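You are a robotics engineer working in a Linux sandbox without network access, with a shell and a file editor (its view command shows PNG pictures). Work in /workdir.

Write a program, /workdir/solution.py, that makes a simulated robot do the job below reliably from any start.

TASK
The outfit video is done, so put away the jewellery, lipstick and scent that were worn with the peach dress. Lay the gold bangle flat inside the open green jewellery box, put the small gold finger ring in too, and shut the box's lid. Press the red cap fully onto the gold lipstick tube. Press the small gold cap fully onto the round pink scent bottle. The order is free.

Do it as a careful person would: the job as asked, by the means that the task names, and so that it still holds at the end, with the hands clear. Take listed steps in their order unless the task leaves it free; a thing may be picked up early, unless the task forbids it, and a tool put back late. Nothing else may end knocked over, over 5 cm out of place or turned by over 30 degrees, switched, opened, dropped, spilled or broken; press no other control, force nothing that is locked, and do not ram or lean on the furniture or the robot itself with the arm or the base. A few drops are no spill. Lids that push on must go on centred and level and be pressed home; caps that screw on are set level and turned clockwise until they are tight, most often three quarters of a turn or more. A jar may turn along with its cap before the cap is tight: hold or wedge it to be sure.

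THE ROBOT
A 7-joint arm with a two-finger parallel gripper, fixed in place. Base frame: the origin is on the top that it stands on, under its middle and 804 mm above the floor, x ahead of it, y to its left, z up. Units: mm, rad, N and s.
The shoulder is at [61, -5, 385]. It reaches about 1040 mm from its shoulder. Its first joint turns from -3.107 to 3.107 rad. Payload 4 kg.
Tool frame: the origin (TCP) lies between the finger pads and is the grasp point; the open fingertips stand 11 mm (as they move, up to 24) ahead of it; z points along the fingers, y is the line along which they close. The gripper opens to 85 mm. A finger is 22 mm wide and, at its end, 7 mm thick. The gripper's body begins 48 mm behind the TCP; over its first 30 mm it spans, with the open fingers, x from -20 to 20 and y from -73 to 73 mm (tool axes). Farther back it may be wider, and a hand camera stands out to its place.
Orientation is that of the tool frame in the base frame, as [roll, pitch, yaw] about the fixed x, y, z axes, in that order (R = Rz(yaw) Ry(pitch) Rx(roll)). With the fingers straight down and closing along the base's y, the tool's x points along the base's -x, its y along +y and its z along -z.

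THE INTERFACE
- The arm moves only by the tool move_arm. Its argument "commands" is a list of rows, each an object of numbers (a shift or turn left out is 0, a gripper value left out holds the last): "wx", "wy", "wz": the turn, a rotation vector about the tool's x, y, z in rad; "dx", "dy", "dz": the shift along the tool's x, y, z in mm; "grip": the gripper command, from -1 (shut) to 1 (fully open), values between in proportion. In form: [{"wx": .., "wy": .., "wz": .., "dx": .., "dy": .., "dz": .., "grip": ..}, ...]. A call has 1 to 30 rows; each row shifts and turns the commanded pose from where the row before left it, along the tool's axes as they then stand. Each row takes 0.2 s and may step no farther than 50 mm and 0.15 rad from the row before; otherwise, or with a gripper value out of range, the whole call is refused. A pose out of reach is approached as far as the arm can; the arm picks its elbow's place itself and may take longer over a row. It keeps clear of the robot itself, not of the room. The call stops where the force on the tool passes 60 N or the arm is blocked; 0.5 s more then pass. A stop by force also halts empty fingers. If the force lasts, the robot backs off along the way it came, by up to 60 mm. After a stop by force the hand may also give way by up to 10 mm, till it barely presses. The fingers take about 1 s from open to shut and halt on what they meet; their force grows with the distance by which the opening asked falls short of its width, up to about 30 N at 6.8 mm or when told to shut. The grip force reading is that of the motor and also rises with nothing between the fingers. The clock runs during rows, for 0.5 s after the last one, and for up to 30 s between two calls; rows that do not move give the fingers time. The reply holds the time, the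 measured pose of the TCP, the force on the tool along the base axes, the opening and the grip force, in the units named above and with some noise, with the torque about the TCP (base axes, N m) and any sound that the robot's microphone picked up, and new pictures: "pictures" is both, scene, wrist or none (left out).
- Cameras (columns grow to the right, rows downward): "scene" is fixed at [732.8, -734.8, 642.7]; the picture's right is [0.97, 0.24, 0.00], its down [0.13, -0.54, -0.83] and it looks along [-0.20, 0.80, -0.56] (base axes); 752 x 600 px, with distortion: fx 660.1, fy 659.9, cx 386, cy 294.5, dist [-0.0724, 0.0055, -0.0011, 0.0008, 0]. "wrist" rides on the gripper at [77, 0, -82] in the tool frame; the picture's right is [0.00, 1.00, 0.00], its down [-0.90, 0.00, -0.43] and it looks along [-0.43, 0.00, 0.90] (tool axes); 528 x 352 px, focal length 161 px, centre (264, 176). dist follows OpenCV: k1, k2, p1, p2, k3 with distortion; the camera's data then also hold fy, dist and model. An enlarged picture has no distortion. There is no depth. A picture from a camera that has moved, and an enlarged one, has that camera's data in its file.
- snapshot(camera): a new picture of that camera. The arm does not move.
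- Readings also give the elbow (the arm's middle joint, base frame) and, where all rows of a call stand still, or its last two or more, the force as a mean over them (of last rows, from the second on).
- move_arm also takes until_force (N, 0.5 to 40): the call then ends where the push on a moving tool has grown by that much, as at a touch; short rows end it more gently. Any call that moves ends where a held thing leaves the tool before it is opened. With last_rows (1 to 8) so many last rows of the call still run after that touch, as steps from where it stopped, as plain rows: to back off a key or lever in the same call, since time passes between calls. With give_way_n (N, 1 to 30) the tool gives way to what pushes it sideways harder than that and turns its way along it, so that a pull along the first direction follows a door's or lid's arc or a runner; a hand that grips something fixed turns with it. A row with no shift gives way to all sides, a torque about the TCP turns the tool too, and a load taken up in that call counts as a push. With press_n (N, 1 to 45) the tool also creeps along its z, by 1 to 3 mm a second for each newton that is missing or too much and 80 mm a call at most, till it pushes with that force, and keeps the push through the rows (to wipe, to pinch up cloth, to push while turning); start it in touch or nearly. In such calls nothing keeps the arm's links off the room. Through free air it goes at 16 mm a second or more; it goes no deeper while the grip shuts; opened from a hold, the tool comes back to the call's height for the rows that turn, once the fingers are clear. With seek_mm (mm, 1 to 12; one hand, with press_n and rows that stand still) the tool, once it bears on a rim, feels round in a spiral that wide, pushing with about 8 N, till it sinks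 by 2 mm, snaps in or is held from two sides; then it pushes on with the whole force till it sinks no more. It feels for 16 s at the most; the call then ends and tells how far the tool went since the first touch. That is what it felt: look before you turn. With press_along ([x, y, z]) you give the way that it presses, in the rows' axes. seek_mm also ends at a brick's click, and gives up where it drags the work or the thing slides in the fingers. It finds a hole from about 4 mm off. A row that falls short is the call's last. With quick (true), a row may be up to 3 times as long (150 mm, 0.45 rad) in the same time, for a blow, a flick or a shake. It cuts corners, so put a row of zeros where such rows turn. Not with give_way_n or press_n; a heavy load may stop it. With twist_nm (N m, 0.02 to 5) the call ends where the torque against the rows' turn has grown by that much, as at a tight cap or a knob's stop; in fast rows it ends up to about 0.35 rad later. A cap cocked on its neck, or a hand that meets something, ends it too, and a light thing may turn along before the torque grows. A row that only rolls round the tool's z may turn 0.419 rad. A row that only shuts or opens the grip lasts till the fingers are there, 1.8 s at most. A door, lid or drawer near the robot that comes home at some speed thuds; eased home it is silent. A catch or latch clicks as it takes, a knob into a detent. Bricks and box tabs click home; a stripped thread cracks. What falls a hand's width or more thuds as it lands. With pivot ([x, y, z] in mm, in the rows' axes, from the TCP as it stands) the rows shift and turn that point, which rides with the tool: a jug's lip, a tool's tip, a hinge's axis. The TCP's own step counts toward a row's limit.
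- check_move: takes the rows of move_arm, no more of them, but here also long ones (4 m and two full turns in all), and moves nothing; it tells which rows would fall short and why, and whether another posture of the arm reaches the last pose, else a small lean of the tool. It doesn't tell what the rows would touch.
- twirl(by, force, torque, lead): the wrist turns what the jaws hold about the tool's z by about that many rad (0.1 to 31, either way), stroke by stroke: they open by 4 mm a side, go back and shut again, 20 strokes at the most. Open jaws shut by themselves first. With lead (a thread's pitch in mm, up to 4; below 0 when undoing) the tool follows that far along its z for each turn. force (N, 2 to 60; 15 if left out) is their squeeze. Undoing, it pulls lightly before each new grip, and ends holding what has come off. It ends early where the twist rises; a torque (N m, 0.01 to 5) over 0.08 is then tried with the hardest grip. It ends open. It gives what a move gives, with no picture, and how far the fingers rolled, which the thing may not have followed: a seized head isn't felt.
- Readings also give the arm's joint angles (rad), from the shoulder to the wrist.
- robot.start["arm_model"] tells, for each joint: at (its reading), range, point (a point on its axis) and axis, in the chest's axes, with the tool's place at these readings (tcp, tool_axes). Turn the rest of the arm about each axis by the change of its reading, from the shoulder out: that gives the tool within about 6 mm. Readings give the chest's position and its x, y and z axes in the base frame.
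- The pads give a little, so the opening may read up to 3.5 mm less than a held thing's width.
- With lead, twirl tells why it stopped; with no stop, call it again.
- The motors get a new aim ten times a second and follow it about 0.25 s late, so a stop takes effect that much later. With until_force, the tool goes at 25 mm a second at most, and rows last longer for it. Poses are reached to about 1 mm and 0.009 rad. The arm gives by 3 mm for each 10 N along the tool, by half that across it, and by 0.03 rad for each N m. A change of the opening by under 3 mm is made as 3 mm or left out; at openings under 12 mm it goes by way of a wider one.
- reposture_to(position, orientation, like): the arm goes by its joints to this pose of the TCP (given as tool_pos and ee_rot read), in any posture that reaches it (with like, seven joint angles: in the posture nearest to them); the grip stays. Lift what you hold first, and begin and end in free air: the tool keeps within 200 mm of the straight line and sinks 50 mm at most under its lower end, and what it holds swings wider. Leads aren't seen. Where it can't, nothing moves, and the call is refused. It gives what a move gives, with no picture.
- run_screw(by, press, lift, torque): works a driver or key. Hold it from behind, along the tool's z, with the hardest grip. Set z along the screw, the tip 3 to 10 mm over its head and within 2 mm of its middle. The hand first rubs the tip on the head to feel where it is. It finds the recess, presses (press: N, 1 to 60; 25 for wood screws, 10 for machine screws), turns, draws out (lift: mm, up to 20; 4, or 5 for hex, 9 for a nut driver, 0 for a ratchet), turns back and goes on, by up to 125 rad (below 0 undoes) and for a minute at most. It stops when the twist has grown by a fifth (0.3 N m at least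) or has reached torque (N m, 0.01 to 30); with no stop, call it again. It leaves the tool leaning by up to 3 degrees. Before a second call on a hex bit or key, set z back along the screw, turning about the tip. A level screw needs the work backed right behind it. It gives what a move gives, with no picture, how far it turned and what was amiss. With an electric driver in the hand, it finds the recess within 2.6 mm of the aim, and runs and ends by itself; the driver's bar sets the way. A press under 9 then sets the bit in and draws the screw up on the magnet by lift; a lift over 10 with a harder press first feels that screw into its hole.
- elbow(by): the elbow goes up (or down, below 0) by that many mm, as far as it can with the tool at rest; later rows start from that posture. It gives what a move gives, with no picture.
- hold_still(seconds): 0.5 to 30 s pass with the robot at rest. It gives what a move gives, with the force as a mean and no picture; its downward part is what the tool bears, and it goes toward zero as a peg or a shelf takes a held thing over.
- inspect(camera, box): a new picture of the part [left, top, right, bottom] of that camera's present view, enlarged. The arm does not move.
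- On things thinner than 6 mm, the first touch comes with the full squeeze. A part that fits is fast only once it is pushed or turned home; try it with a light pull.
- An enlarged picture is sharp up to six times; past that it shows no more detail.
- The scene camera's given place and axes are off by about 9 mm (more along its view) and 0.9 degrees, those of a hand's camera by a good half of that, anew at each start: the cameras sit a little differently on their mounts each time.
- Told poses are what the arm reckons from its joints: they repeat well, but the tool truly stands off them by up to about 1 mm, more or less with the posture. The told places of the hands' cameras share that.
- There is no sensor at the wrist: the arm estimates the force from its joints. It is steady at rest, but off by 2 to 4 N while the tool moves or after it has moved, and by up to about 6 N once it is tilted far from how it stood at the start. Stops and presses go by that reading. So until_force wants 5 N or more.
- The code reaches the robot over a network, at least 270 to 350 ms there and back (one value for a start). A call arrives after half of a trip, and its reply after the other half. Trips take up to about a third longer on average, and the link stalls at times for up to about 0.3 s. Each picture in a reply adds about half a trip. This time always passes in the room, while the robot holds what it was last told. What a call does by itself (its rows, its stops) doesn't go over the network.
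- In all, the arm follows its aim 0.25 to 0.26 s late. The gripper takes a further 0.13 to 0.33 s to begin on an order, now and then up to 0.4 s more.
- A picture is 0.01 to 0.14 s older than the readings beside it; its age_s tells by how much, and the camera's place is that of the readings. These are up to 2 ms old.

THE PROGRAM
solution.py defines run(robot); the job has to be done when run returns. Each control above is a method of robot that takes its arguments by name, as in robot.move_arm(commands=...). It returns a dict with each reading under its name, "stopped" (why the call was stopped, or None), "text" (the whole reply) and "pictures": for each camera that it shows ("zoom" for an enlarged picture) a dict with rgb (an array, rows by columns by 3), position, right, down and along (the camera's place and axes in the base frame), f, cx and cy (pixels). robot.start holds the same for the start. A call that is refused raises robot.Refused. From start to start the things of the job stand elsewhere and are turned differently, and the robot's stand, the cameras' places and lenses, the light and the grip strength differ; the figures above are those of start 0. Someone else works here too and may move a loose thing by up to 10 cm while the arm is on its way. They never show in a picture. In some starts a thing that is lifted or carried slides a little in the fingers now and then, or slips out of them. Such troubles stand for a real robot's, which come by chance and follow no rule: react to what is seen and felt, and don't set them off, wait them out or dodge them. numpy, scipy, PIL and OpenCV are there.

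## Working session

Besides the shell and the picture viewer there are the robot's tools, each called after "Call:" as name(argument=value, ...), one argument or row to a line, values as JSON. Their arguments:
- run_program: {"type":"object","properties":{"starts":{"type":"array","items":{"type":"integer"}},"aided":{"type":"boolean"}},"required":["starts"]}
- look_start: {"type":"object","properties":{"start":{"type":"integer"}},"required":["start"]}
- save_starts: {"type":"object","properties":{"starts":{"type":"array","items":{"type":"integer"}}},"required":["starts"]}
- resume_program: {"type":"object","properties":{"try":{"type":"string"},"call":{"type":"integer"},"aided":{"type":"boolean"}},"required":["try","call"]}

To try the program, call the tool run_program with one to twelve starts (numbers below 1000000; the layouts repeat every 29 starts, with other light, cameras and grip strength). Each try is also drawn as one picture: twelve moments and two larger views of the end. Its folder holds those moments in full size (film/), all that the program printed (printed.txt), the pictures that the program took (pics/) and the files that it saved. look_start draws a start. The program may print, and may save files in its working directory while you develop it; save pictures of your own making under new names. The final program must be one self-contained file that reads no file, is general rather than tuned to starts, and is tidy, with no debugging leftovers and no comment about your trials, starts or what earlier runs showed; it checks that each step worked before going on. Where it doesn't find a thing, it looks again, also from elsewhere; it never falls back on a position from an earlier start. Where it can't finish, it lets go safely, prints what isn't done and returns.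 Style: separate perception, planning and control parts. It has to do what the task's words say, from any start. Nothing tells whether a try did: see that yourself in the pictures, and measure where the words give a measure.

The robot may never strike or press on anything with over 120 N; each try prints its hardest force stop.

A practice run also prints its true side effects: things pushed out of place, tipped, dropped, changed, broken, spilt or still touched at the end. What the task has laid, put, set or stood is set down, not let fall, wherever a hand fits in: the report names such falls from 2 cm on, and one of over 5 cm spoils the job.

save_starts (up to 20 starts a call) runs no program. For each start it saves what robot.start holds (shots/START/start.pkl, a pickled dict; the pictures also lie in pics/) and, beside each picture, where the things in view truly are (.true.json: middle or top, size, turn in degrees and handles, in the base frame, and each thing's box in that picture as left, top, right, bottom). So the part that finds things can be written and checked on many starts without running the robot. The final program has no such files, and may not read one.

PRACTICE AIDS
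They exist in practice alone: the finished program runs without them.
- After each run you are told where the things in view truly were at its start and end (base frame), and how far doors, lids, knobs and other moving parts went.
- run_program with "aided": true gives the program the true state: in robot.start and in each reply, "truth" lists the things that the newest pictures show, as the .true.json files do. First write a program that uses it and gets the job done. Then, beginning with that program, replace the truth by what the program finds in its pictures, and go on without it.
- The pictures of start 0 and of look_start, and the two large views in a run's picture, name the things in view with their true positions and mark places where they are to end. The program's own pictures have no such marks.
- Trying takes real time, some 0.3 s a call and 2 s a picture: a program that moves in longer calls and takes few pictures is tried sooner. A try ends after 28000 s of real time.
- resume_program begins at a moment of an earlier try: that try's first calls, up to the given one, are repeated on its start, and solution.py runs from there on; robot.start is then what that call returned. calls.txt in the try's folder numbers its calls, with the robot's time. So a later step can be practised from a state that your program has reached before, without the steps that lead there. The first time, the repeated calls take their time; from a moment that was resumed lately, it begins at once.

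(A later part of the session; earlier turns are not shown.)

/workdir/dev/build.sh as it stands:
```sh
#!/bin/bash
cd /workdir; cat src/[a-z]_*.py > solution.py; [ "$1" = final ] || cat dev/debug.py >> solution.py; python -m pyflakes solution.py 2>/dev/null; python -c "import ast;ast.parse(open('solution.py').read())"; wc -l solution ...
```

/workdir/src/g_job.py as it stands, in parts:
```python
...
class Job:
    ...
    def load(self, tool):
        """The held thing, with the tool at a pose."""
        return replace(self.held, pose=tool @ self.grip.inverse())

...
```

Call:
run_program(
  starts=[19,21,23,24,25,26,28,14,12,9],
  aided=true,
)

```text
start 19: the program ran to its end; ended at 495 s after 266 calls; force stops 0; side effects: none; picture: runs/021_start19/film.png
truly, at the start (base frame, mm): bangle middle [687.0, -229.0, -1.0], turned -112.0 degrees; jewellery box top [413.0, 163.0, 2.0], turned -53.0 degrees; ring middle [508.0, -177.0, -2.0], turned 93.0 degrees; jewellery box middle [413.0, 163.0, 21.0], turned -53.0 degrees; jewellery box lid middle [454.0, 107.0, 105.0], turned to 100.0 degrees (shut 0.0, open 100.0); red lipstick middle [547.0, 119.0, 28.0], turned 96.0 degrees; rose scent bottle middle [652.0, -95.0, 31.0], turned 31.0 degrees; red lipstick cap middle [311.0, 212.0, 16.0], turned 135.0 degrees
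truly, at the end (base frame, mm): jewellery box middle [414.0, 161.0, 21.0], turned -54.0 degrees; jewellery box lid middle [412.0, 164.0, 52.0], turned to -0.0 degrees (shut 0.0, open 100.0); red lipstick middle [547.0, 119.0, 28.0], turned 96.0 degrees; rose scent bottle middle [652.0, -95.0, 31.0], turned 31.0 degrees; rose scent cap middle [652.0, -95.0, 63.0], turned 180.0 degrees; polish lid middle [410.0, -170.0, 11.0], turned 135.0 degrees; polish tin middle [410.0, -170.0, 4.0], turned 135.0 degrees; polish dauber middle [354.0, -99.0, 33.0], turned 135.0 degrees; shoe brush middle [301.0, -194.0, 16.0], turned 140.0 degrees; red lipstick cap middle [547.0, 119.0, 45.0], turned -45.0 degrees; boot lace end middle [209.0, -412.0, 177.0]
truly, parts that move: jewellery box lid turns from 0 (shut) to 100 (open) degrees: 100 at the start, -0 to 100 on the way, -0 at the end; third bench drawer slides from 0 (shut) to 340 (open) mm: -0 at the start, -0 to -0 on the way, -0 at the end; second bench drawer slides from 0 (shut) to 340 (open) mm: 0 at the start, 0 to 0 on the way, 0 at the end; fourth bench drawer slides from 0 (shut) to 340 (open) mm: 0 at the start, 0 to 0 on the way, 0 at the end
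All done.

start 21: the program ran to its end; ended at 511 s after 285 calls; force stops 0; side effects: none; picture: runs/021_start21/film.png
truly, at the start (base frame, mm): bangle middle [660.0, -181.0, -1.0], turned 180.0 degrees; jewellery box top [368.0, 110.0, 2.0], turned 42.0 degrees; ring middle [535.0, -95.0, -2.0], turned -10.0 degrees; jewellery box middle [368.0, 110.0, 21.0], turned 42.0 degrees; jewellery box lid middle [419.0, 157.0, 105.0], turned to 100.0 degrees (shut 0.0, open 100.0); red lipstick middle [321.0, -62.0, 28.0], turned 104.0 degrees; rose scent bottle middle [827.0, -449.0, 31.0], turned 35.0 degrees; red lipstick cap middle [276.0, 177.0, 16.0], turned 135.0 degrees; polish dauber middle [318.0, -134.0, 33.0], turned 135.0 degrees
truly, at the end (base frame, mm): jewellery box middle [369.0, 112.0, 21.0], turned 42.0 degrees; jewellery box lid middle [367.0, 110.0, 52.0], turned to -0.0 degrees (shut 0.0, open 100.0); red lipstick middle [320.0, -62.0, 28.0], turned 104.0 degrees; rose scent bottle middle [828.0, -449.0, 31.0], turned 35.0 degrees; rose scent cap middle [828.0, -449.0, 63.0], turned 74.0 degrees; right yoke tassel cord middle [698.0, -661.0, 1.0]; right neck tassel cord middle [664.0, -729.0, 1.0]; left neck tassel cord middle [628.0, -751.0, 1.0]; left yoke tassel cord middle [564.0, -787.0, 1.0]; polish lid middle [375.0, -205.0, 11.0], turned 135.0 degrees; polish tin middle [375.0, -205.0, 4.0], turned 135.0 degrees
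truly, parts that move: jewellery box lid turns from 0 (shut) to 100 (open) degrees: 100 at the start, -0 to 100 on the way, -0 at the end; fourth bench drawer slides from 0 (shut) to 340 (open) mm: 0 at the start, 0 to 0 on the way, 0 at the end; third bench drawer slides from 0 (shut) to 340 (open) mm: -0 at the start, -0 to -0 on the way, -0 at the end
All done.

start 23: the program ran to its end; ended at 469 s after 264 calls; force stops 0; side effects: none; picture: runs/021_start23/film.png
truly, at the start (base frame, mm): bangle middle [800.0, -108.0, -1.0], turned 161.0 degrees; jewellery box top [560.0, 62.0, 2.0], turned 147.0 degrees; ring middle [713.0, -23.0, -2.0], turned 84.0 degrees; jewellery box middle [560.0, 62.0, 21.0], turned 147.0 degrees; jewellery box lid middle [502.0, 100.0, 105.0], turned to 100.0 degrees (shut 0.0, open 100.0); red lipstick middle [448.0, 258.0, 28.0], turned 34.0 degrees; rose scent bottle middle [648.0, -187.0, 31.0], turned 137.0 degrees; polish lid middle [445.0, -134.0, 11.0], turned 135.0 degrees; polish tin middle [445.0, -134.0, 4.0], turned 135.0 degrees; polish dauber middle [389.0, -64.0, 33.0], turned 135.0 degrees; shoe brush middle [336.0, -159.0, 16.0], turned 140.0 degrees; boot lace end middle [244.0, -377.0, 177.0]; boot lace end middle [189.0, -321.0, 177.0]; third bench drawer middle [516.0, -32.0, -131.0], slid to -0.0 (shut 0.0, open 340.0); boot lace end middle [170.0, -295.0, 177.0]
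truly, at the end (base frame, mm): jewellery box middle [558.0, 64.0, 21.0], turned 147.0 degrees; jewellery box lid middle [561.0, 62.0, 52.0], turned to -0.0 degrees (shut 0.0, open 100.0); red lipstick middle [447.0, 258.0, 28.0], turned 34.0 degrees; rose scent bottle middle [648.0, -186.0, 31.0], turned 137.0 degrees; rose scent cap middle [648.0, -186.0, 63.0], turned 32.0 degrees; polish lid middle [445.0, -134.0, 11.0], turned 135.0 degrees; polish tin middle [445.0, -134.0, 4.0], turned 135.0 degrees; polish dauber middle [389.0, -64.0, 33.0], turned 135.0 degrees; third bench drawer middle [516.0, -32.0, -131.0], slid to -0.0 (shut 0.0, open 340.0); shoe brush middle [336.0, -159.0, 16.0], turned 140.0 degrees; red lipstick cap middle [447.0, 258.0, 45.0], turned 120.0 degrees
truly, parts that move: jewellery box lid turns from 0 (shut) to 100 (open) degrees: 100 at the start, -0 to 100 on the way, -0 at the end; third bench drawer slides from 0 (shut) to 340 (open) mm: -0 at the start, -0 to -0 on the way, -0 at the end; second bench drawer slides from 0 (shut) to 340 (open) mm: 0 at the start, 0 to 0 on the way, 0 at the end
Setback: the arm stopped in row 22: the arm was blocked (upper arm on something outside); the commanded pose is now the measured one.
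All done.

start 24: the program ran to its end; ended at 452 s after 265 calls; force stops 0; side effects: none; picture: runs/021_start24/film.png
truly, at the start (base frame, mm): bangle middle [778.0, -151.0, -1.0], turned -95.0 degrees; jewellery box top [520.0, 51.0, 2.0], turned 19.0 degrees; ring middle [664.0, -43.0, -2.0], turned 59.0 degrees; jewellery box middle [520.0, 51.0, 21.0], turned 19.0 degrees; jewellery box lid middle [586.0, 73.0, 105.0], turned to 100.0 degrees (shut 0.0, open 100.0); red lipstick middle [460.0, 219.0, 28.0], turned -91.0 degrees; rose scent bottle middle [856.0, -320.0, 31.0], turned 18.0 degrees; red lipstick cap middle [311.0, 212.0, 16.0], turned 135.0 degrees; polish dauber middle [354.0, -99.0, 33.0], turned 135.0 degrees; polish lid middle [410.0, -170.0, 11.0], turned 135.0 degrees; polish tin middle [410.0, -170.0, 4.0], turned 135.0 degrees
truly, at the end (base frame, mm): jewellery box middle [523.0, 53.0, 21.0], turned 19.0 degrees; jewellery box lid middle [519.0, 52.0, 52.0], turned to -0.0 degrees (shut 0.0, open 100.0); red lipstick middle [460.0, 219.0, 28.0], turned -91.0 degrees; rose scent bottle middle [856.0, -320.0, 31.0], turned 18.0 degrees; rose scent cap middle [856.0, -320.0, 63.0], turned 119.0 degrees; second bench drawer middle [838.0, -424.0, -131.0], slid to 0.0 (shut 0.0, open 340.0); right yoke tassel cord middle [733.0, -626.0, 1.0]; right neck tassel cord middle [700.0, -694.0, 1.0]; polish lid middle [410.0, -170.0, 11.0], turned 135.0 degrees; polish tin middle [410.0, -170.0, 4.0], turned 135.0 degrees; left neck tassel cord middle [663.0, -716.0, 1.0]
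truly, parts that move: jewellery box lid turns from 0 (shut) to 100 (open) degrees: 100 at the start, 0 to 100 on the way, -0 at the end; second bench drawer slides from 0 (shut) to 340 (open) mm: 0 at the start, 0 to 0 on the way, 0 at the end; third bench drawer slides from 0 (shut) to 340 (open) mm: -0 at the start, -0 to -0 on the way, -0 at the end; fourth bench drawer slides from 0 (shut) to 340 (open) mm: 0 at the start, 0 to 0 on the way, 0 at the end
All done.

start 25: the program ran to its end; ended at 451 s after 266 calls; force stops 0; side effects: none; picture: runs/021_start25/film.png
truly, at the start (base frame, mm): bangle middle [635.0, -76.0, -1.0], turned 65.0 degrees; jewellery box top [452.0, -5.0, 2.0], turned -131.0 degrees; ring middle [595.0, -1.0, -2.0], turned -88.0 degrees; jewellery box middle [452.0, -5.0, 21.0], turned -131.0 degrees; jewellery box lid middle [406.0, -57.0, 105.0], turned to 100.0 degrees (shut 0.0, open 100.0); red lipstick middle [520.0, 81.0, 28.0], turned -147.0 degrees; rose scent bottle middle [617.0, -213.0, 31.0], turned 29.0 degrees; red lipstick cap middle [311.0, 212.0, 16.0], turned 135.0 degrees
truly, at the end (base frame, mm): jewellery box middle [451.0, -8.0, 21.0], turned -131.0 degrees; jewellery box lid middle [453.0, -5.0, 52.0], turned to -0.0 degrees (shut 0.0, open 100.0); red lipstick middle [520.0, 81.0, 28.0], turned -147.0 degrees; rose scent bottle middle [617.0, -213.0, 31.0], turned 29.0 degrees; rose scent cap middle [617.0, -213.0, 63.0], turned -165.0 degrees; polish lid middle [410.0, -170.0, 11.0], turned 135.0 degrees; polish tin middle [410.0, -170.0, 4.0], turned 135.0 degrees; shoe brush middle [301.0, -194.0, 16.0], turned 140.0 degrees; polish dauber middle [354.0, -99.0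, 33.0], turned 135.0 degrees; third bench drawer middle [481.0, -67.0, -131.0], slid to -0.0 (shut 0.0, open 340.0); boot lace end middle [209.0, -412.0, 177.0]; right yoke tassel cord middle [733.0, -626.0, 1.0]; red lipstick cap middle [520.0, 81.0, 45.0], turned 59.0 degrees; second bench drawer middle [838.0, -424.0, -131.0], slid to 0.0 (shut 0.0, open 340.0); laced boot middle [192.0, -377.0, 114.0], turned -135.0 degrees; boot lace end middle [154.0, -357.0, 177.0]
truly, parts that move: jewellery box lid turns from 0 (shut) to 100 (open) degrees: 100 at the start, -0 to 100 on the way, -0 at the end; third bench drawer slides from 0 (shut) to 340 (open) mm: -0 at the start, -0 to -0 on the way, -0 at the end; second bench drawer slides from 0 (shut) to 340 (open) mm: 0 at the start, 0 to 0 on the way, 0 at the end; fourth bench drawer slides from 0 (shut) to 340 (open) mm: 0 at the start, 0 to 0 on the way, 0 at the end
All done.

start 26: the program ran to its end; ended at 436 s after 267 calls; force stops 0; side effects: none; picture: runs/021_start26/film.png
truly, at the start (base frame, mm): bangle middle [612.0, 2.0, -1.0], turned -47.0 degrees; jewellery box top [467.0, -11.0, 2.0], turned -133.0 degrees; ring middle [504.0, 93.0, -2.0], turned -38.0 degrees; jewellery box middle [467.0, -11.0, 21.0], turned -133.0 degrees; jewellery box lid middle [419.0, -62.0, 105.0], turned to 100.0 degrees (shut 0.0, open 100.0); red lipstick middle [447.0, 198.0, 28.0], turned -162.0 degrees; rose scent bottle middle [919.0, -303.0, 31.0], turned -116.0 degrees; red lipstick cap middle [311.0, 212.0, 16.0], turned 135.0 degrees
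truly, at the end (base frame, mm): jewellery box middle [464.0, -10.0, 21.0], turned -133.0 degrees; jewellery box lid middle [466.0, -8.0, 52.0], turned to -0.0 degrees (shut 0.0, open 100.0); red lipstick middle [447.0, 198.0, 28.0], turned -162.0 degrees; rose scent bottle middle [919.0, -303.0, 31.0], turned -116.0 degrees; rose scent cap middle [919.0, -303.0, 63.0], turned 90.0 degrees; second bench drawer middle [838.0, -424.0, -131.0], slid to 0.0 (shut 0.0, open 340.0); right yoke tassel cord middle [733.0, -626.0, 1.0]; right neck tassel cord middle [700.0, -694.0, 1.0]
truly, parts that move: jewellery box lid turns from 0 (shut) to 100 (open) degrees: 100 at the start, -0 to 100 on the way, -0 at the end; second bench drawer slides from 0 (shut) to 340 (open) mm: 0 at the start, 0 to 0 on the way, 0 at the end; third bench drawer slides from 0 (shut) to 340 (open) mm: -0 at the start, -0 to -0 on the way, -0 at the end; fourth bench drawer slides from 0 (shut) to 340 (open) mm: 0 at the start, 0 to 0 on the way, 0 at the end
All done.

start 28: the program ran to its end; ended at 495 s after 314 calls; force stops 0; side effects: none; picture: runs/021_start28/film.png
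truly, at the start (base frame, mm): bangle middle [672.0, -175.0, -1.0], turned -77.0 degrees; jewellery box top [383.0, 66.0, 2.0], turned 6.0 degrees; ring middle [665.0, -57.0, -2.0], turned -58.0 degrees; jewellery box middle [383.0, 66.0, 21.0], turned 6.0 degrees; jewellery box lid middle [452.0, 73.0, 105.0], turned to 100.0 degrees (shut 0.0, open 100.0); red lipstick middle [339.0, 279.0, 28.0], turned 150.0 degrees; rose scent bottle middle [757.0, -330.0, 31.0], turned 166.0 degrees; boot lace end middle [209.0, -412.0, 177.0]; boot lace end middle [154.0, -357.0, 177.0]; boot lace end middle [135.0, -331.0, 177.0]; boot lace end middle [79.0, -275.0, 177.0]; laced boot middle [192.0, -377.0, 114.0], turned -135.0 degrees; glass spray middle [42.0, -339.0, 553.0], turned 135.0 degrees; shoe brush middle [301.0, -194.0, 16.0], turned 140.0 degrees; polish lid middle [410.0, -170.0, 11.0], turned 135.0 degrees; laced boot middle [114.0, -292.0, 114.0], turned -135.0 degrees
truly, at the end (base frame, mm): jewellery box middle [384.0, 64.0, 21.0], turned 6.0 degrees; jewellery box lid middle [380.0, 64.0, 52.0], turned to -0.0 degrees (shut 0.0, open 100.0); red lipstick middle [341.0, 279.0, 28.0], turned 150.0 degrees; rose scent bottle middle [757.0, -330.0, 31.0], turned 166.0 degrees; rose scent cap middle [757.0, -330.0, 63.0], turned 121.0 degrees; right yoke tassel cord middle [733.0, -626.0, 1.0]; polish lid middle [410.0, -170.0, 11.0], turned 135.0 degrees; polish tin middle [410.0, -170.0, 4.0], turned 135.0 degrees; right neck tassel cord middle [700.0, -694.0, 1.0]; left neck tassel cord middle [663.0, -716.0, 1.0]; polish dauber middle [354.0, -99.0, 33.0], turned 135.0 degrees; shoe brush middle [301.0, -194.0, 16.0], turned 140.0 degrees; left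 yoke tassel cord middle [599.0, -752.0, 1.0]
truly, parts that move: jewellery box lid turns from 0 (shut) to 100 (open) degrees: 100 at the start, -0 to 100 on the way, -0 at the end; fourth bench drawer slides from 0 (shut) to 340 (open) mm: 0 at the start, 0 to 0 on the way, 0 at the end
All done.

start 14: the program ran to its end; ended at 477 s after 262 calls; force stops 0; side effects: none; picture: runs/021_start14/film.png
truly, at the start (base frame, mm): bangle middle [800.0, -308.0, -1.0], turned -71.0 degrees; jewellery box top [616.0, -91.0, 2.0], turned -126.0 degrees; ring middle [619.0, -317.0, -2.0], turned 123.0 degrees; jewellery box middle [616.0, -91.0, 21.0], turned -126.0 degrees; jewellery box lid middle [576.0, -148.0, 105.0], turned to 100.0 degrees (shut 0.0, open 100.0); red lipstick middle [150.0, 332.0, 28.0], turned -72.0 degrees; rose scent bottle middle [659.0, -253.0, 31.0], turned 48.0 degrees; polish lid middle [339.0, -170.0, 11.0], turned 135.0 degrees; polish tin middle [339.0, -170.0, 4.0], turned 135.0 degrees; polish dauber middle [283.0, -99.0, 33.0], turned 135.0 degrees; rose scent cap middle [771.0, -233.0, 7.0], turned 135.0 degrees; shoe brush middle [230.0, -194.0, 16.0], turned 140.0 degrees; third bench drawer middle [410.0, -67.0, -131.0], slid to -0.0 (shut 0.0, open 340.0)
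truly, at the end (base frame, mm): jewellery box middle [616.0, -93.0, 21.0], turned -125.0 degrees; jewellery box lid middle [618.0, -89.0, 52.0], turned to -0.0 degrees (shut 0.0, open 100.0); red lipstick middle [150.0, 332.0, 28.0], turned -72.0 degrees; rose scent bottle middle [659.0, -253.0, 31.0], turned 48.0 degrees; rose scent cap middle [659.0, -253.0, 63.0], turned 121.0 degrees; polish lid middle [339.0, -170.0, 11.0], turned 135.0 degrees; polish tin middle [339.0, -170.0, 4.0], turned 135.0 degrees; polish dauber middle [283.0, -99.0, 33.0], turned 135.0 degrees; second bench drawer middle [767.0, -424.0, -131.0], slid to 0.0 (shut 0.0, open 340.0); third bench drawer middle [410.0, -67.0, -131.0], slid to -0.0 (shut 0.0, open 340.0); shoe brush middle [230.0, -194.0, 16.0], turned 140.0 degrees; right yoke tassel cord middle [662.0, -626.0, 1.0]
truly, parts that move: jewellery box lid turns from 0 (shut) to 100 (open) degrees: 100 at the start, -0 to 100 on the way, -0 at the end; third bench drawer slides from 0 (shut) to 340 (open) mm: -0 at the start, -0 to -0 on the way, -0 at the end; fourth bench drawer slides from 0 (shut) to 340 (open) mm: 0 at the start, 0 to 0 on the way, 0 at the end; second bench drawer slides from 0 (shut) to 340 (open) mm: 0 at the start, 0 to 0 on the way, 0 at the end
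All done.

start 12: the program ran to its end; ended at 640 s after 324 calls; force stops 0; side effects: none; picture: runs/021_start12/film.png
truly, at the start (base frame, mm): bangle middle [672.0, 397.0, 3.0], turned -96.0 degrees; jewellery box top [371.0, 370.0, 6.0], turned -35.0 degrees; ring middle [648.0, 216.0, 2.0], turned -66.0 degrees; jewellery box middle [371.0, 370.0, 25.0], turned -35.0 degrees; jewellery box lid middle [428.0, 330.0, 109.0], turned to 100.0 degrees (shut 0.0, open 100.0); red lipstick middle [189.0, 213.0, 32.0], turned 59.0 degrees; rose scent bottle middle [920.0, 421.0, 35.0], turned -178.0 degrees; red lipstick cap middle [70.0, 320.0, 20.0], turned 180.0 degrees
truly, at the end (base frame, mm): jewellery box middle [373.0, 368.0, 25.0], turned -36.0 degrees; jewellery box lid middle [370.0, 370.0, 56.0], turned to -0.0 degrees (shut 0.0, open 100.0); red lipstick middle [190.0, 213.0, 32.0], turned 59.0 degrees; rose scent bottle middle [921.0, 420.0, 35.0], turned -178.0 degrees; rose scent cap middle [921.0, 420.0, 67.0], turned 135.0 degrees; second bench drawer middle [893.0, 242.0, -127.0], slid to 0.0 (shut 0.0, open 340.0); right yoke tassel cord middle [961.0, 25.0, 5.0]; right neck tassel cord middle [985.0, -46.0, 5.0]
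truly, parts that move: jewellery box lid turns from 0 (shut) to 100 (open) degrees: 100 at the start, 0 to 100 on the way, -0 at the end; second bench drawer slides from 0 (shut) to 340 (open) mm: 0 at the start, 0 to 0 on the way, 0 at the end; third bench drawer slides from 0 (shut) to 340 (open) mm: -0 at the start, -0 to -0 on the way, -0 at the end; fourth bench drawer slides from 0 (shut) to 340 (open) mm: 0 at the start, 0 to 0 on the way, 0 at the end
Setback: the arm stopped in row 4: the held thing left the tool; the commanded pose is now the measured one.
Setback: the arm stopped in row 1: the held thing left the tool; the commanded pose is now the measured one.
Setback: the ring slipped out.
All done.

start 9: the program ran to its end; ended at 443 s after 269 calls; force stops 0; side effects: none; picture: runs/021_start9/film.png
truly, at the start (base frame, mm): bangle middle [769.0, -199.0, -1.0], turned 12.0 degrees; jewellery box top [532.0, 37.0, 2.0], turned 126.0 degrees; ring middle [590.0, -97.0, -2.0], turned -110.0 degrees; jewellery box middle [532.0, 37.0, 21.0], turned 126.0 degrees; jewellery box lid middle [491.0, 93.0, 105.0], turned to 100.0 degrees (shut 0.0, open 100.0); red lipstick middle [373.0, -70.0, 28.0], turned 62.0 degrees; rose scent bottle middle [822.0, -393.0, 31.0], turned -135.0 degrees; red lipstick cap middle [346.0, 177.0, 16.0], turned 135.0 degrees
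truly, at the end (base frame, mm): jewellery box middle [530.0, 40.0, 21.0], turned 127.0 degrees; jewellery box lid middle [532.0, 37.0, 52.0], turned to -0.0 degrees (shut 0.0, open 100.0); red lipstick middle [372.0, -70.0, 28.0], turned 62.0 degrees; rose scent bottle middle [822.0, -393.0, 31.0], turned -134.0 degrees; rose scent cap middle [822.0, -393.0, 63.0], turned 121.0 degrees; right yoke tassel cord middle [768.0, -661.0, 1.0]; second bench drawer middle [873.0, -460.0, -131.0], slid to 0.0 (shut 0.0, open 340.0); polish lid middle [445.0, -205.0, 11.0], turned 135.0 degrees; polish tin middle [445.0, -205.0, 4.0], turned 135.0 degrees; right neck tassel cord middle [735.0, -729.0, 1.0]; left neck tassel cord middle [698.0, -751.0, 1.0]; left yoke tassel cord middle [635.0, -787.0, 1.0]; polish dauber middle [389.0, -134.0, 33.0], turned 135.0 degrees; shoe brush middle [336.0, -230.0, 16.0], turned 140.0 degrees
truly, parts that move: jewellery box lid turns from 0 (shut) to 100 (open) degrees: 100 at the start, -0 to 100 on the way, -0 at the end; second bench drawer slides from 0 (shut) to 340 (open) mm: 0 at the start, 0 to 0 on the way, 0 at the end; third bench drawer slides from 0 (shut) to 340 (open) mm: -0 at the start, -0 to -0 on the way, -0 at the end; fourth bench drawer slides from 0 (shut) to 340 (open) mm: 0 at the start, 0 to 0 on the way, 0 at the end
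All done.
```

```bash
cd /workdir; grep -n -B12 -A6 "blocked" runs/021_start23/log.txt | grep -E " rows |^[0-9]+-[<>]" | sed -e 's/f \[[^]]*\]//' | cut -c1-190 | head -20
```

```text
291-   #205 t 371.8 rows 22   [747.1, -166.2, 218.2] [-3.134, -0.525, -0.241]  w 27.4 q [-0.3  0.8 -0.1  1.4  0.1  0.4 -0.1]  
294-> bring gold cap scent bottle #207 cpu 27
295-> locate scent bottle #207 cpu 27
296-> search scent bottle #207 cpu 27
297-   #208 t 376.1 rows 11   [635.8, -182.7, 289.6] [3.14, -0.003, -0.304]  w 27.4 q [-0.4  0.8 -0.1  1.   0.1  1.3 -0.1]  
302-> measure scent bottle #210 cpu 27
303:   #211 t 383.9 rows 22   [570.9, -216.0, 122.8] [3.131, -0.52, 0.794]  w 27.4 q [-1.1  1.1 -0.8  1.6  0.2  0.6  1.3]  stopped in row 22: the arm was blocked (upper arm on something outs
308-> withdraw #211 cpu 27
309-   #212 t 386.5 rows 5   [570.4, -215.7, 339.1] [3.131, -0.52, 0.794]  w 27.4 q [-1.2  0.8 -0.9  1.4  0.1  1.   1.2]  
310-   #213 t 391.1 rows reposture_to   [501.8, -186.9, 359.3] [3.138, 0.0, -0.398]  w 27.4 q [-0.4  0.4 -0.   1.4  0.   1.3 -0. ]  
311-> cap gold cap #213 cpu 27
312-> seated gold cap #213 cpu 27
313-> put_on gold cap #213 cpu 27
```

View /workdir/runs/021_start23/film.png

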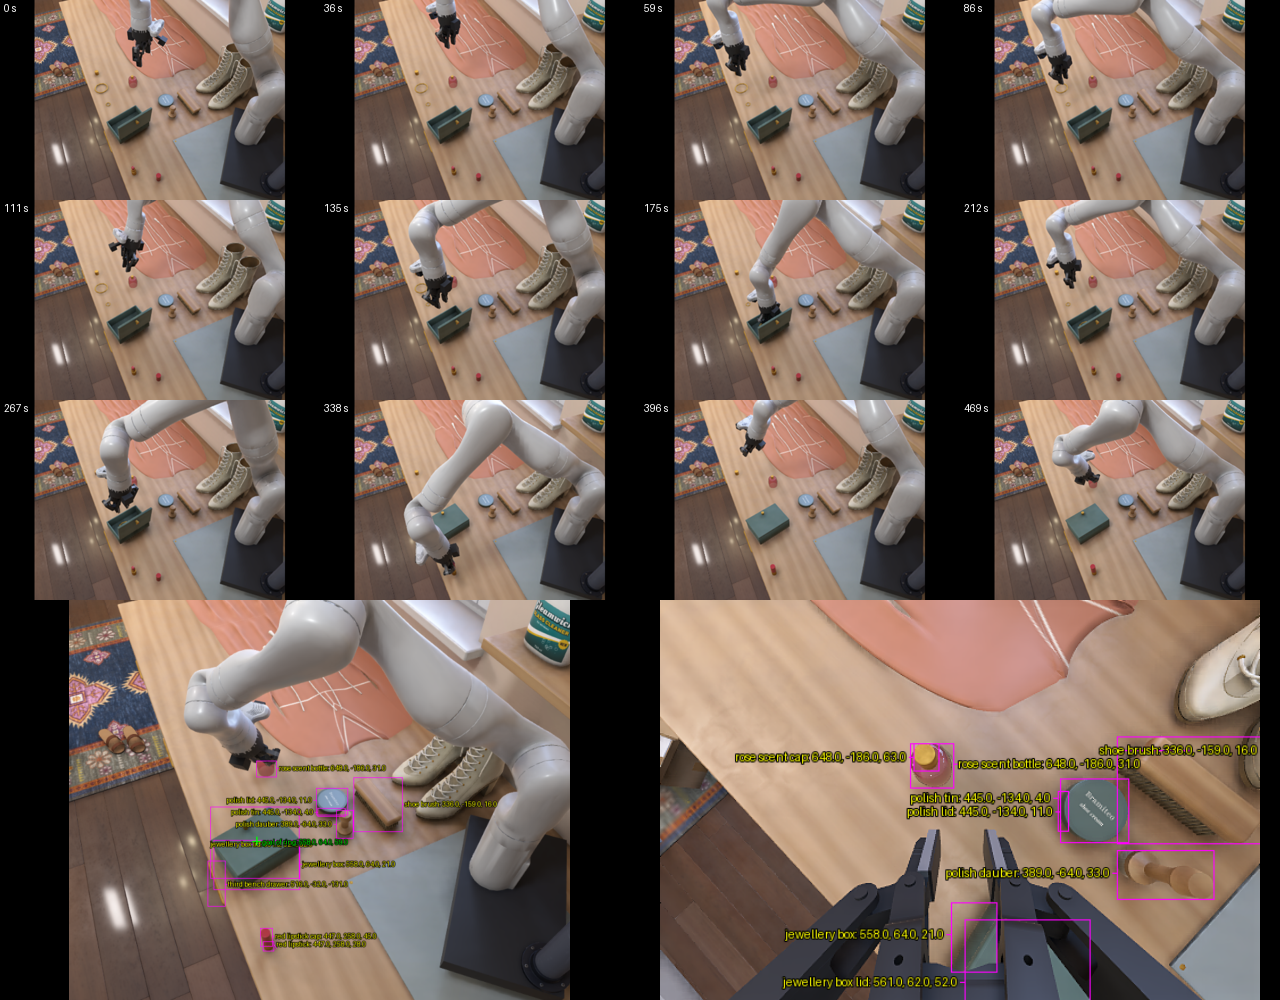

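```bash
cd /workdir; cp solution.py /tmp/sol_debug.py; cat > solution.py <<'E'
def run(robot):
    print(robot.start["text"][:900])
    r=robot.snapshot(camera="scene")
    r=robot.snapshot(camera="wrist")
E
sed -n 205,214p runs/021_start23/calls.txt | cut -c1-150
```

```text
205 371.8 s move_arm
206 372.2 s inspect
207 372.8 s inspect
208 376.1 s move_arm
209 376.5 s inspect
210 377.1 s inspect
211 383.9 s move_arm
212 386.5 s move_arm
213 391.1 s reposture_to
214 395.2 s move_arm
```

Call:
resume_program(
  try="021_start23",
  call=211,
  aided=true,
)

```text
start 23: the program ran to its end; ended at 385 s after 2 calls; force stops 0; side effects: none; picture: runs/022_start23/film.png
truly, at the start (base frame, mm): bangle middle [800.0, -108.0, -1.0], turned 161.0 degrees; jewellery box top [560.0, 62.0, 2.0], turned 147.0 degrees; ring middle [713.0, -23.0, -2.0], turned 84.0 degrees; jewellery box middle [560.0, 62.0, 21.0], turned 147.0 degrees; jewellery box lid middle [502.0, 100.0, 105.0], turned to 100.0 degrees (shut 0.0, open 100.0); red lipstick middle [448.0, 258.0, 28.0], turned 34.0 degrees; rose scent bottle middle [648.0, -187.0, 31.0], turned 137.0 degrees; polish lid middle [445.0, -134.0, 11.0], turned 135.0 degrees; polish tin middle [445.0, -134.0, 4.0], turned 135.0 degrees; polish dauber middle [389.0, -64.0, 33.0], turned 135.0 degrees; shoe brush middle [336.0, -159.0, 16.0], turned 140.0 degrees; boot lace end middle [244.0, -377.0, 177.0]; boot lace end middle [189.0, -321.0, 177.0]; third bench drawer middle [516.0, -32.0, -131.0], slid to -0.0 (shut 0.0, open 340.0); boot lace end middle [170.0, -295.0, 177.0]
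truly, at the end (base frame, mm): jewellery box middle [558.0, 64.0, 21.0], turned 147.0 degrees; jewellery box lid middle [561.0, 62.0, 52.0], turned to -0.0 degrees (shut 0.0, open 100.0); red lipstick middle [447.0, 258.0, 28.0], turned 34.0 degrees; rose scent bottle middle [648.0, -187.0, 31.0], turned 137.0 degrees; polish lid middle [445.0, -134.0, 11.0], turned 135.0 degrees; polish tin middle [445.0, -134.0, 4.0], turned 135.0 degrees; polish dauber middle [389.0, -64.0, 33.0], turned 135.0 degrees; shoe brush middle [336.0, -159.0, 16.0], turned 140.0 degrees; third bench drawer middle [516.0, -32.0, -131.0], slid to -0.0 (shut 0.0, open 340.0); rose scent cap middle [877.0, -198.0, 7.0], turned 135.0 degrees; boot lace end middle [244.0, -377.0, 177.0]; laced boot middle [227.0, -342.0, 114.0], turned -135.0 degrees; boot lace end middle [189.0, -321.0, 177.0]; boot lace end middle [170.0, -295.0, 177.0]; second bench drawer middle [873.0, -389.0, -131.0], slid to 0.0 (shut 0.0, open 340.0); laced boot middle [149.0, -257.0, 114.0], turned -135.0 degrees
truly, parts that move: jewellery box lid turns from 0 (shut) to 100 (open) degrees: 100 at the start, -0 to 100 on the way, -0 at the end; third bench drawer slides from 0 (shut) to 340 (open) mm: -0 at the start, -0 to -0 on the way, -0 at the end; second bench drawer slides from 0 (shut) to 340 (open) mm: 0 at the start, 0 to 0 on the way, 0 at the end
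time: 383.9
tool_pos: [570.8, -215.8, 122.7]
ee_rot: [3.131, -0.52, 0.794]
ft_force: [-2.0, -2.5, -2.6]
wrist_torque: [0.57, -0.31, -0.12]
grip_width: 27.4
grasp_force: 0.1
joint angles: [-1.108, 1.07, -0.759, 1.592, 0.243, 0.579, 1.292]
elbow: [218.0, -331.9, 591.1]
joints allow a turn about the tool's z of: [5.411, -2.443]
the upper arm leant on something, up to 62 N
chest position: [-0.1, 0.0, 384.8]
chest axes: [[1.0, 0.0, 0.0], [0.0, 1.0, 0.0], [0.0, 0.0, 1.0]]
hardest press of base, trunk or arm so far: 61 N
stops so far: 1
stopped in row 22: the arm was blocked (upper arm on something outside); the commanded pose is now the measured one
```

```bash
cd /workdir; wc -l solution.py; dev/build.sh; ls runs/022_start23 runs/022_start23/pics | head -20
```

```text
4 solution.py
1999 solution.py
runs/022_start23:
calls.txt
film
film.png
pics
printed.txt
solution.py

runs/022_start23/pics:
248_scene.json
248_scene.png
249_wrist.json
249_wrist.png
```

View /workdir/runs/022_start23/pics/248_scene.png

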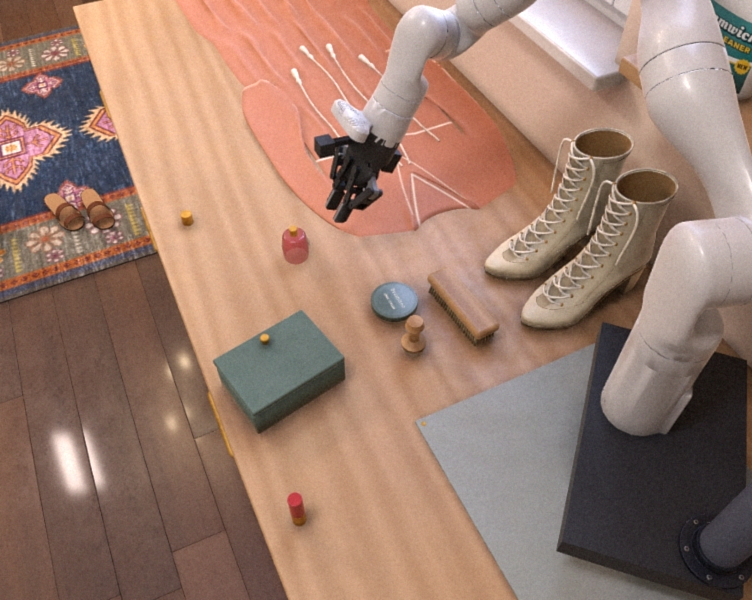

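```bash
cd /workdir; cat runs/022_start23/pics/248_scene.json | tr -d ' \n' | cut -c1-500; echo; python - <<'E'
import json,glob,collections
seen=collections.defaultdict(list)
for s in range(29):
    for c in ('scene','wrist'):
        for t in json.load(open(f'shots/{s}/pics/000_{c}.true.json'))['things']:
            if 'centre' in t and t['centre'][2]>200: seen[t['name']].append((s,t['centre'],t.get('size')))
for k,v in seen.items(): print(k,len(v),v[:4])
E
```

```text
{"position":[237.1,544.5,884.4],"right":[-0.949,-0.3152,0.0],"down":[-0.243,0.7315,-0.6371],"along":[0.2008,-0.6046,-0.7708],"f":678.1,"cx":386.0,"cy":294.5,"fy":677.9,"dist":[-0.0724,0.0055,-0.0011,0.0008,0],"model":"radial","age_s":0.059}

glass spray 4 [(11, [78.0, -304.0, 553.0], [111.0, 58.0, 270.0]), (11, [78.0, -304.0, 553.0], [111.0, 58.0, 270.0]), (28, [42.0, -339.0, 553.0], [111.0, 58.0, 270.0]), (28, [42.0, -339.0, 553.0], [111.0, 58.0, 270.0])]
```

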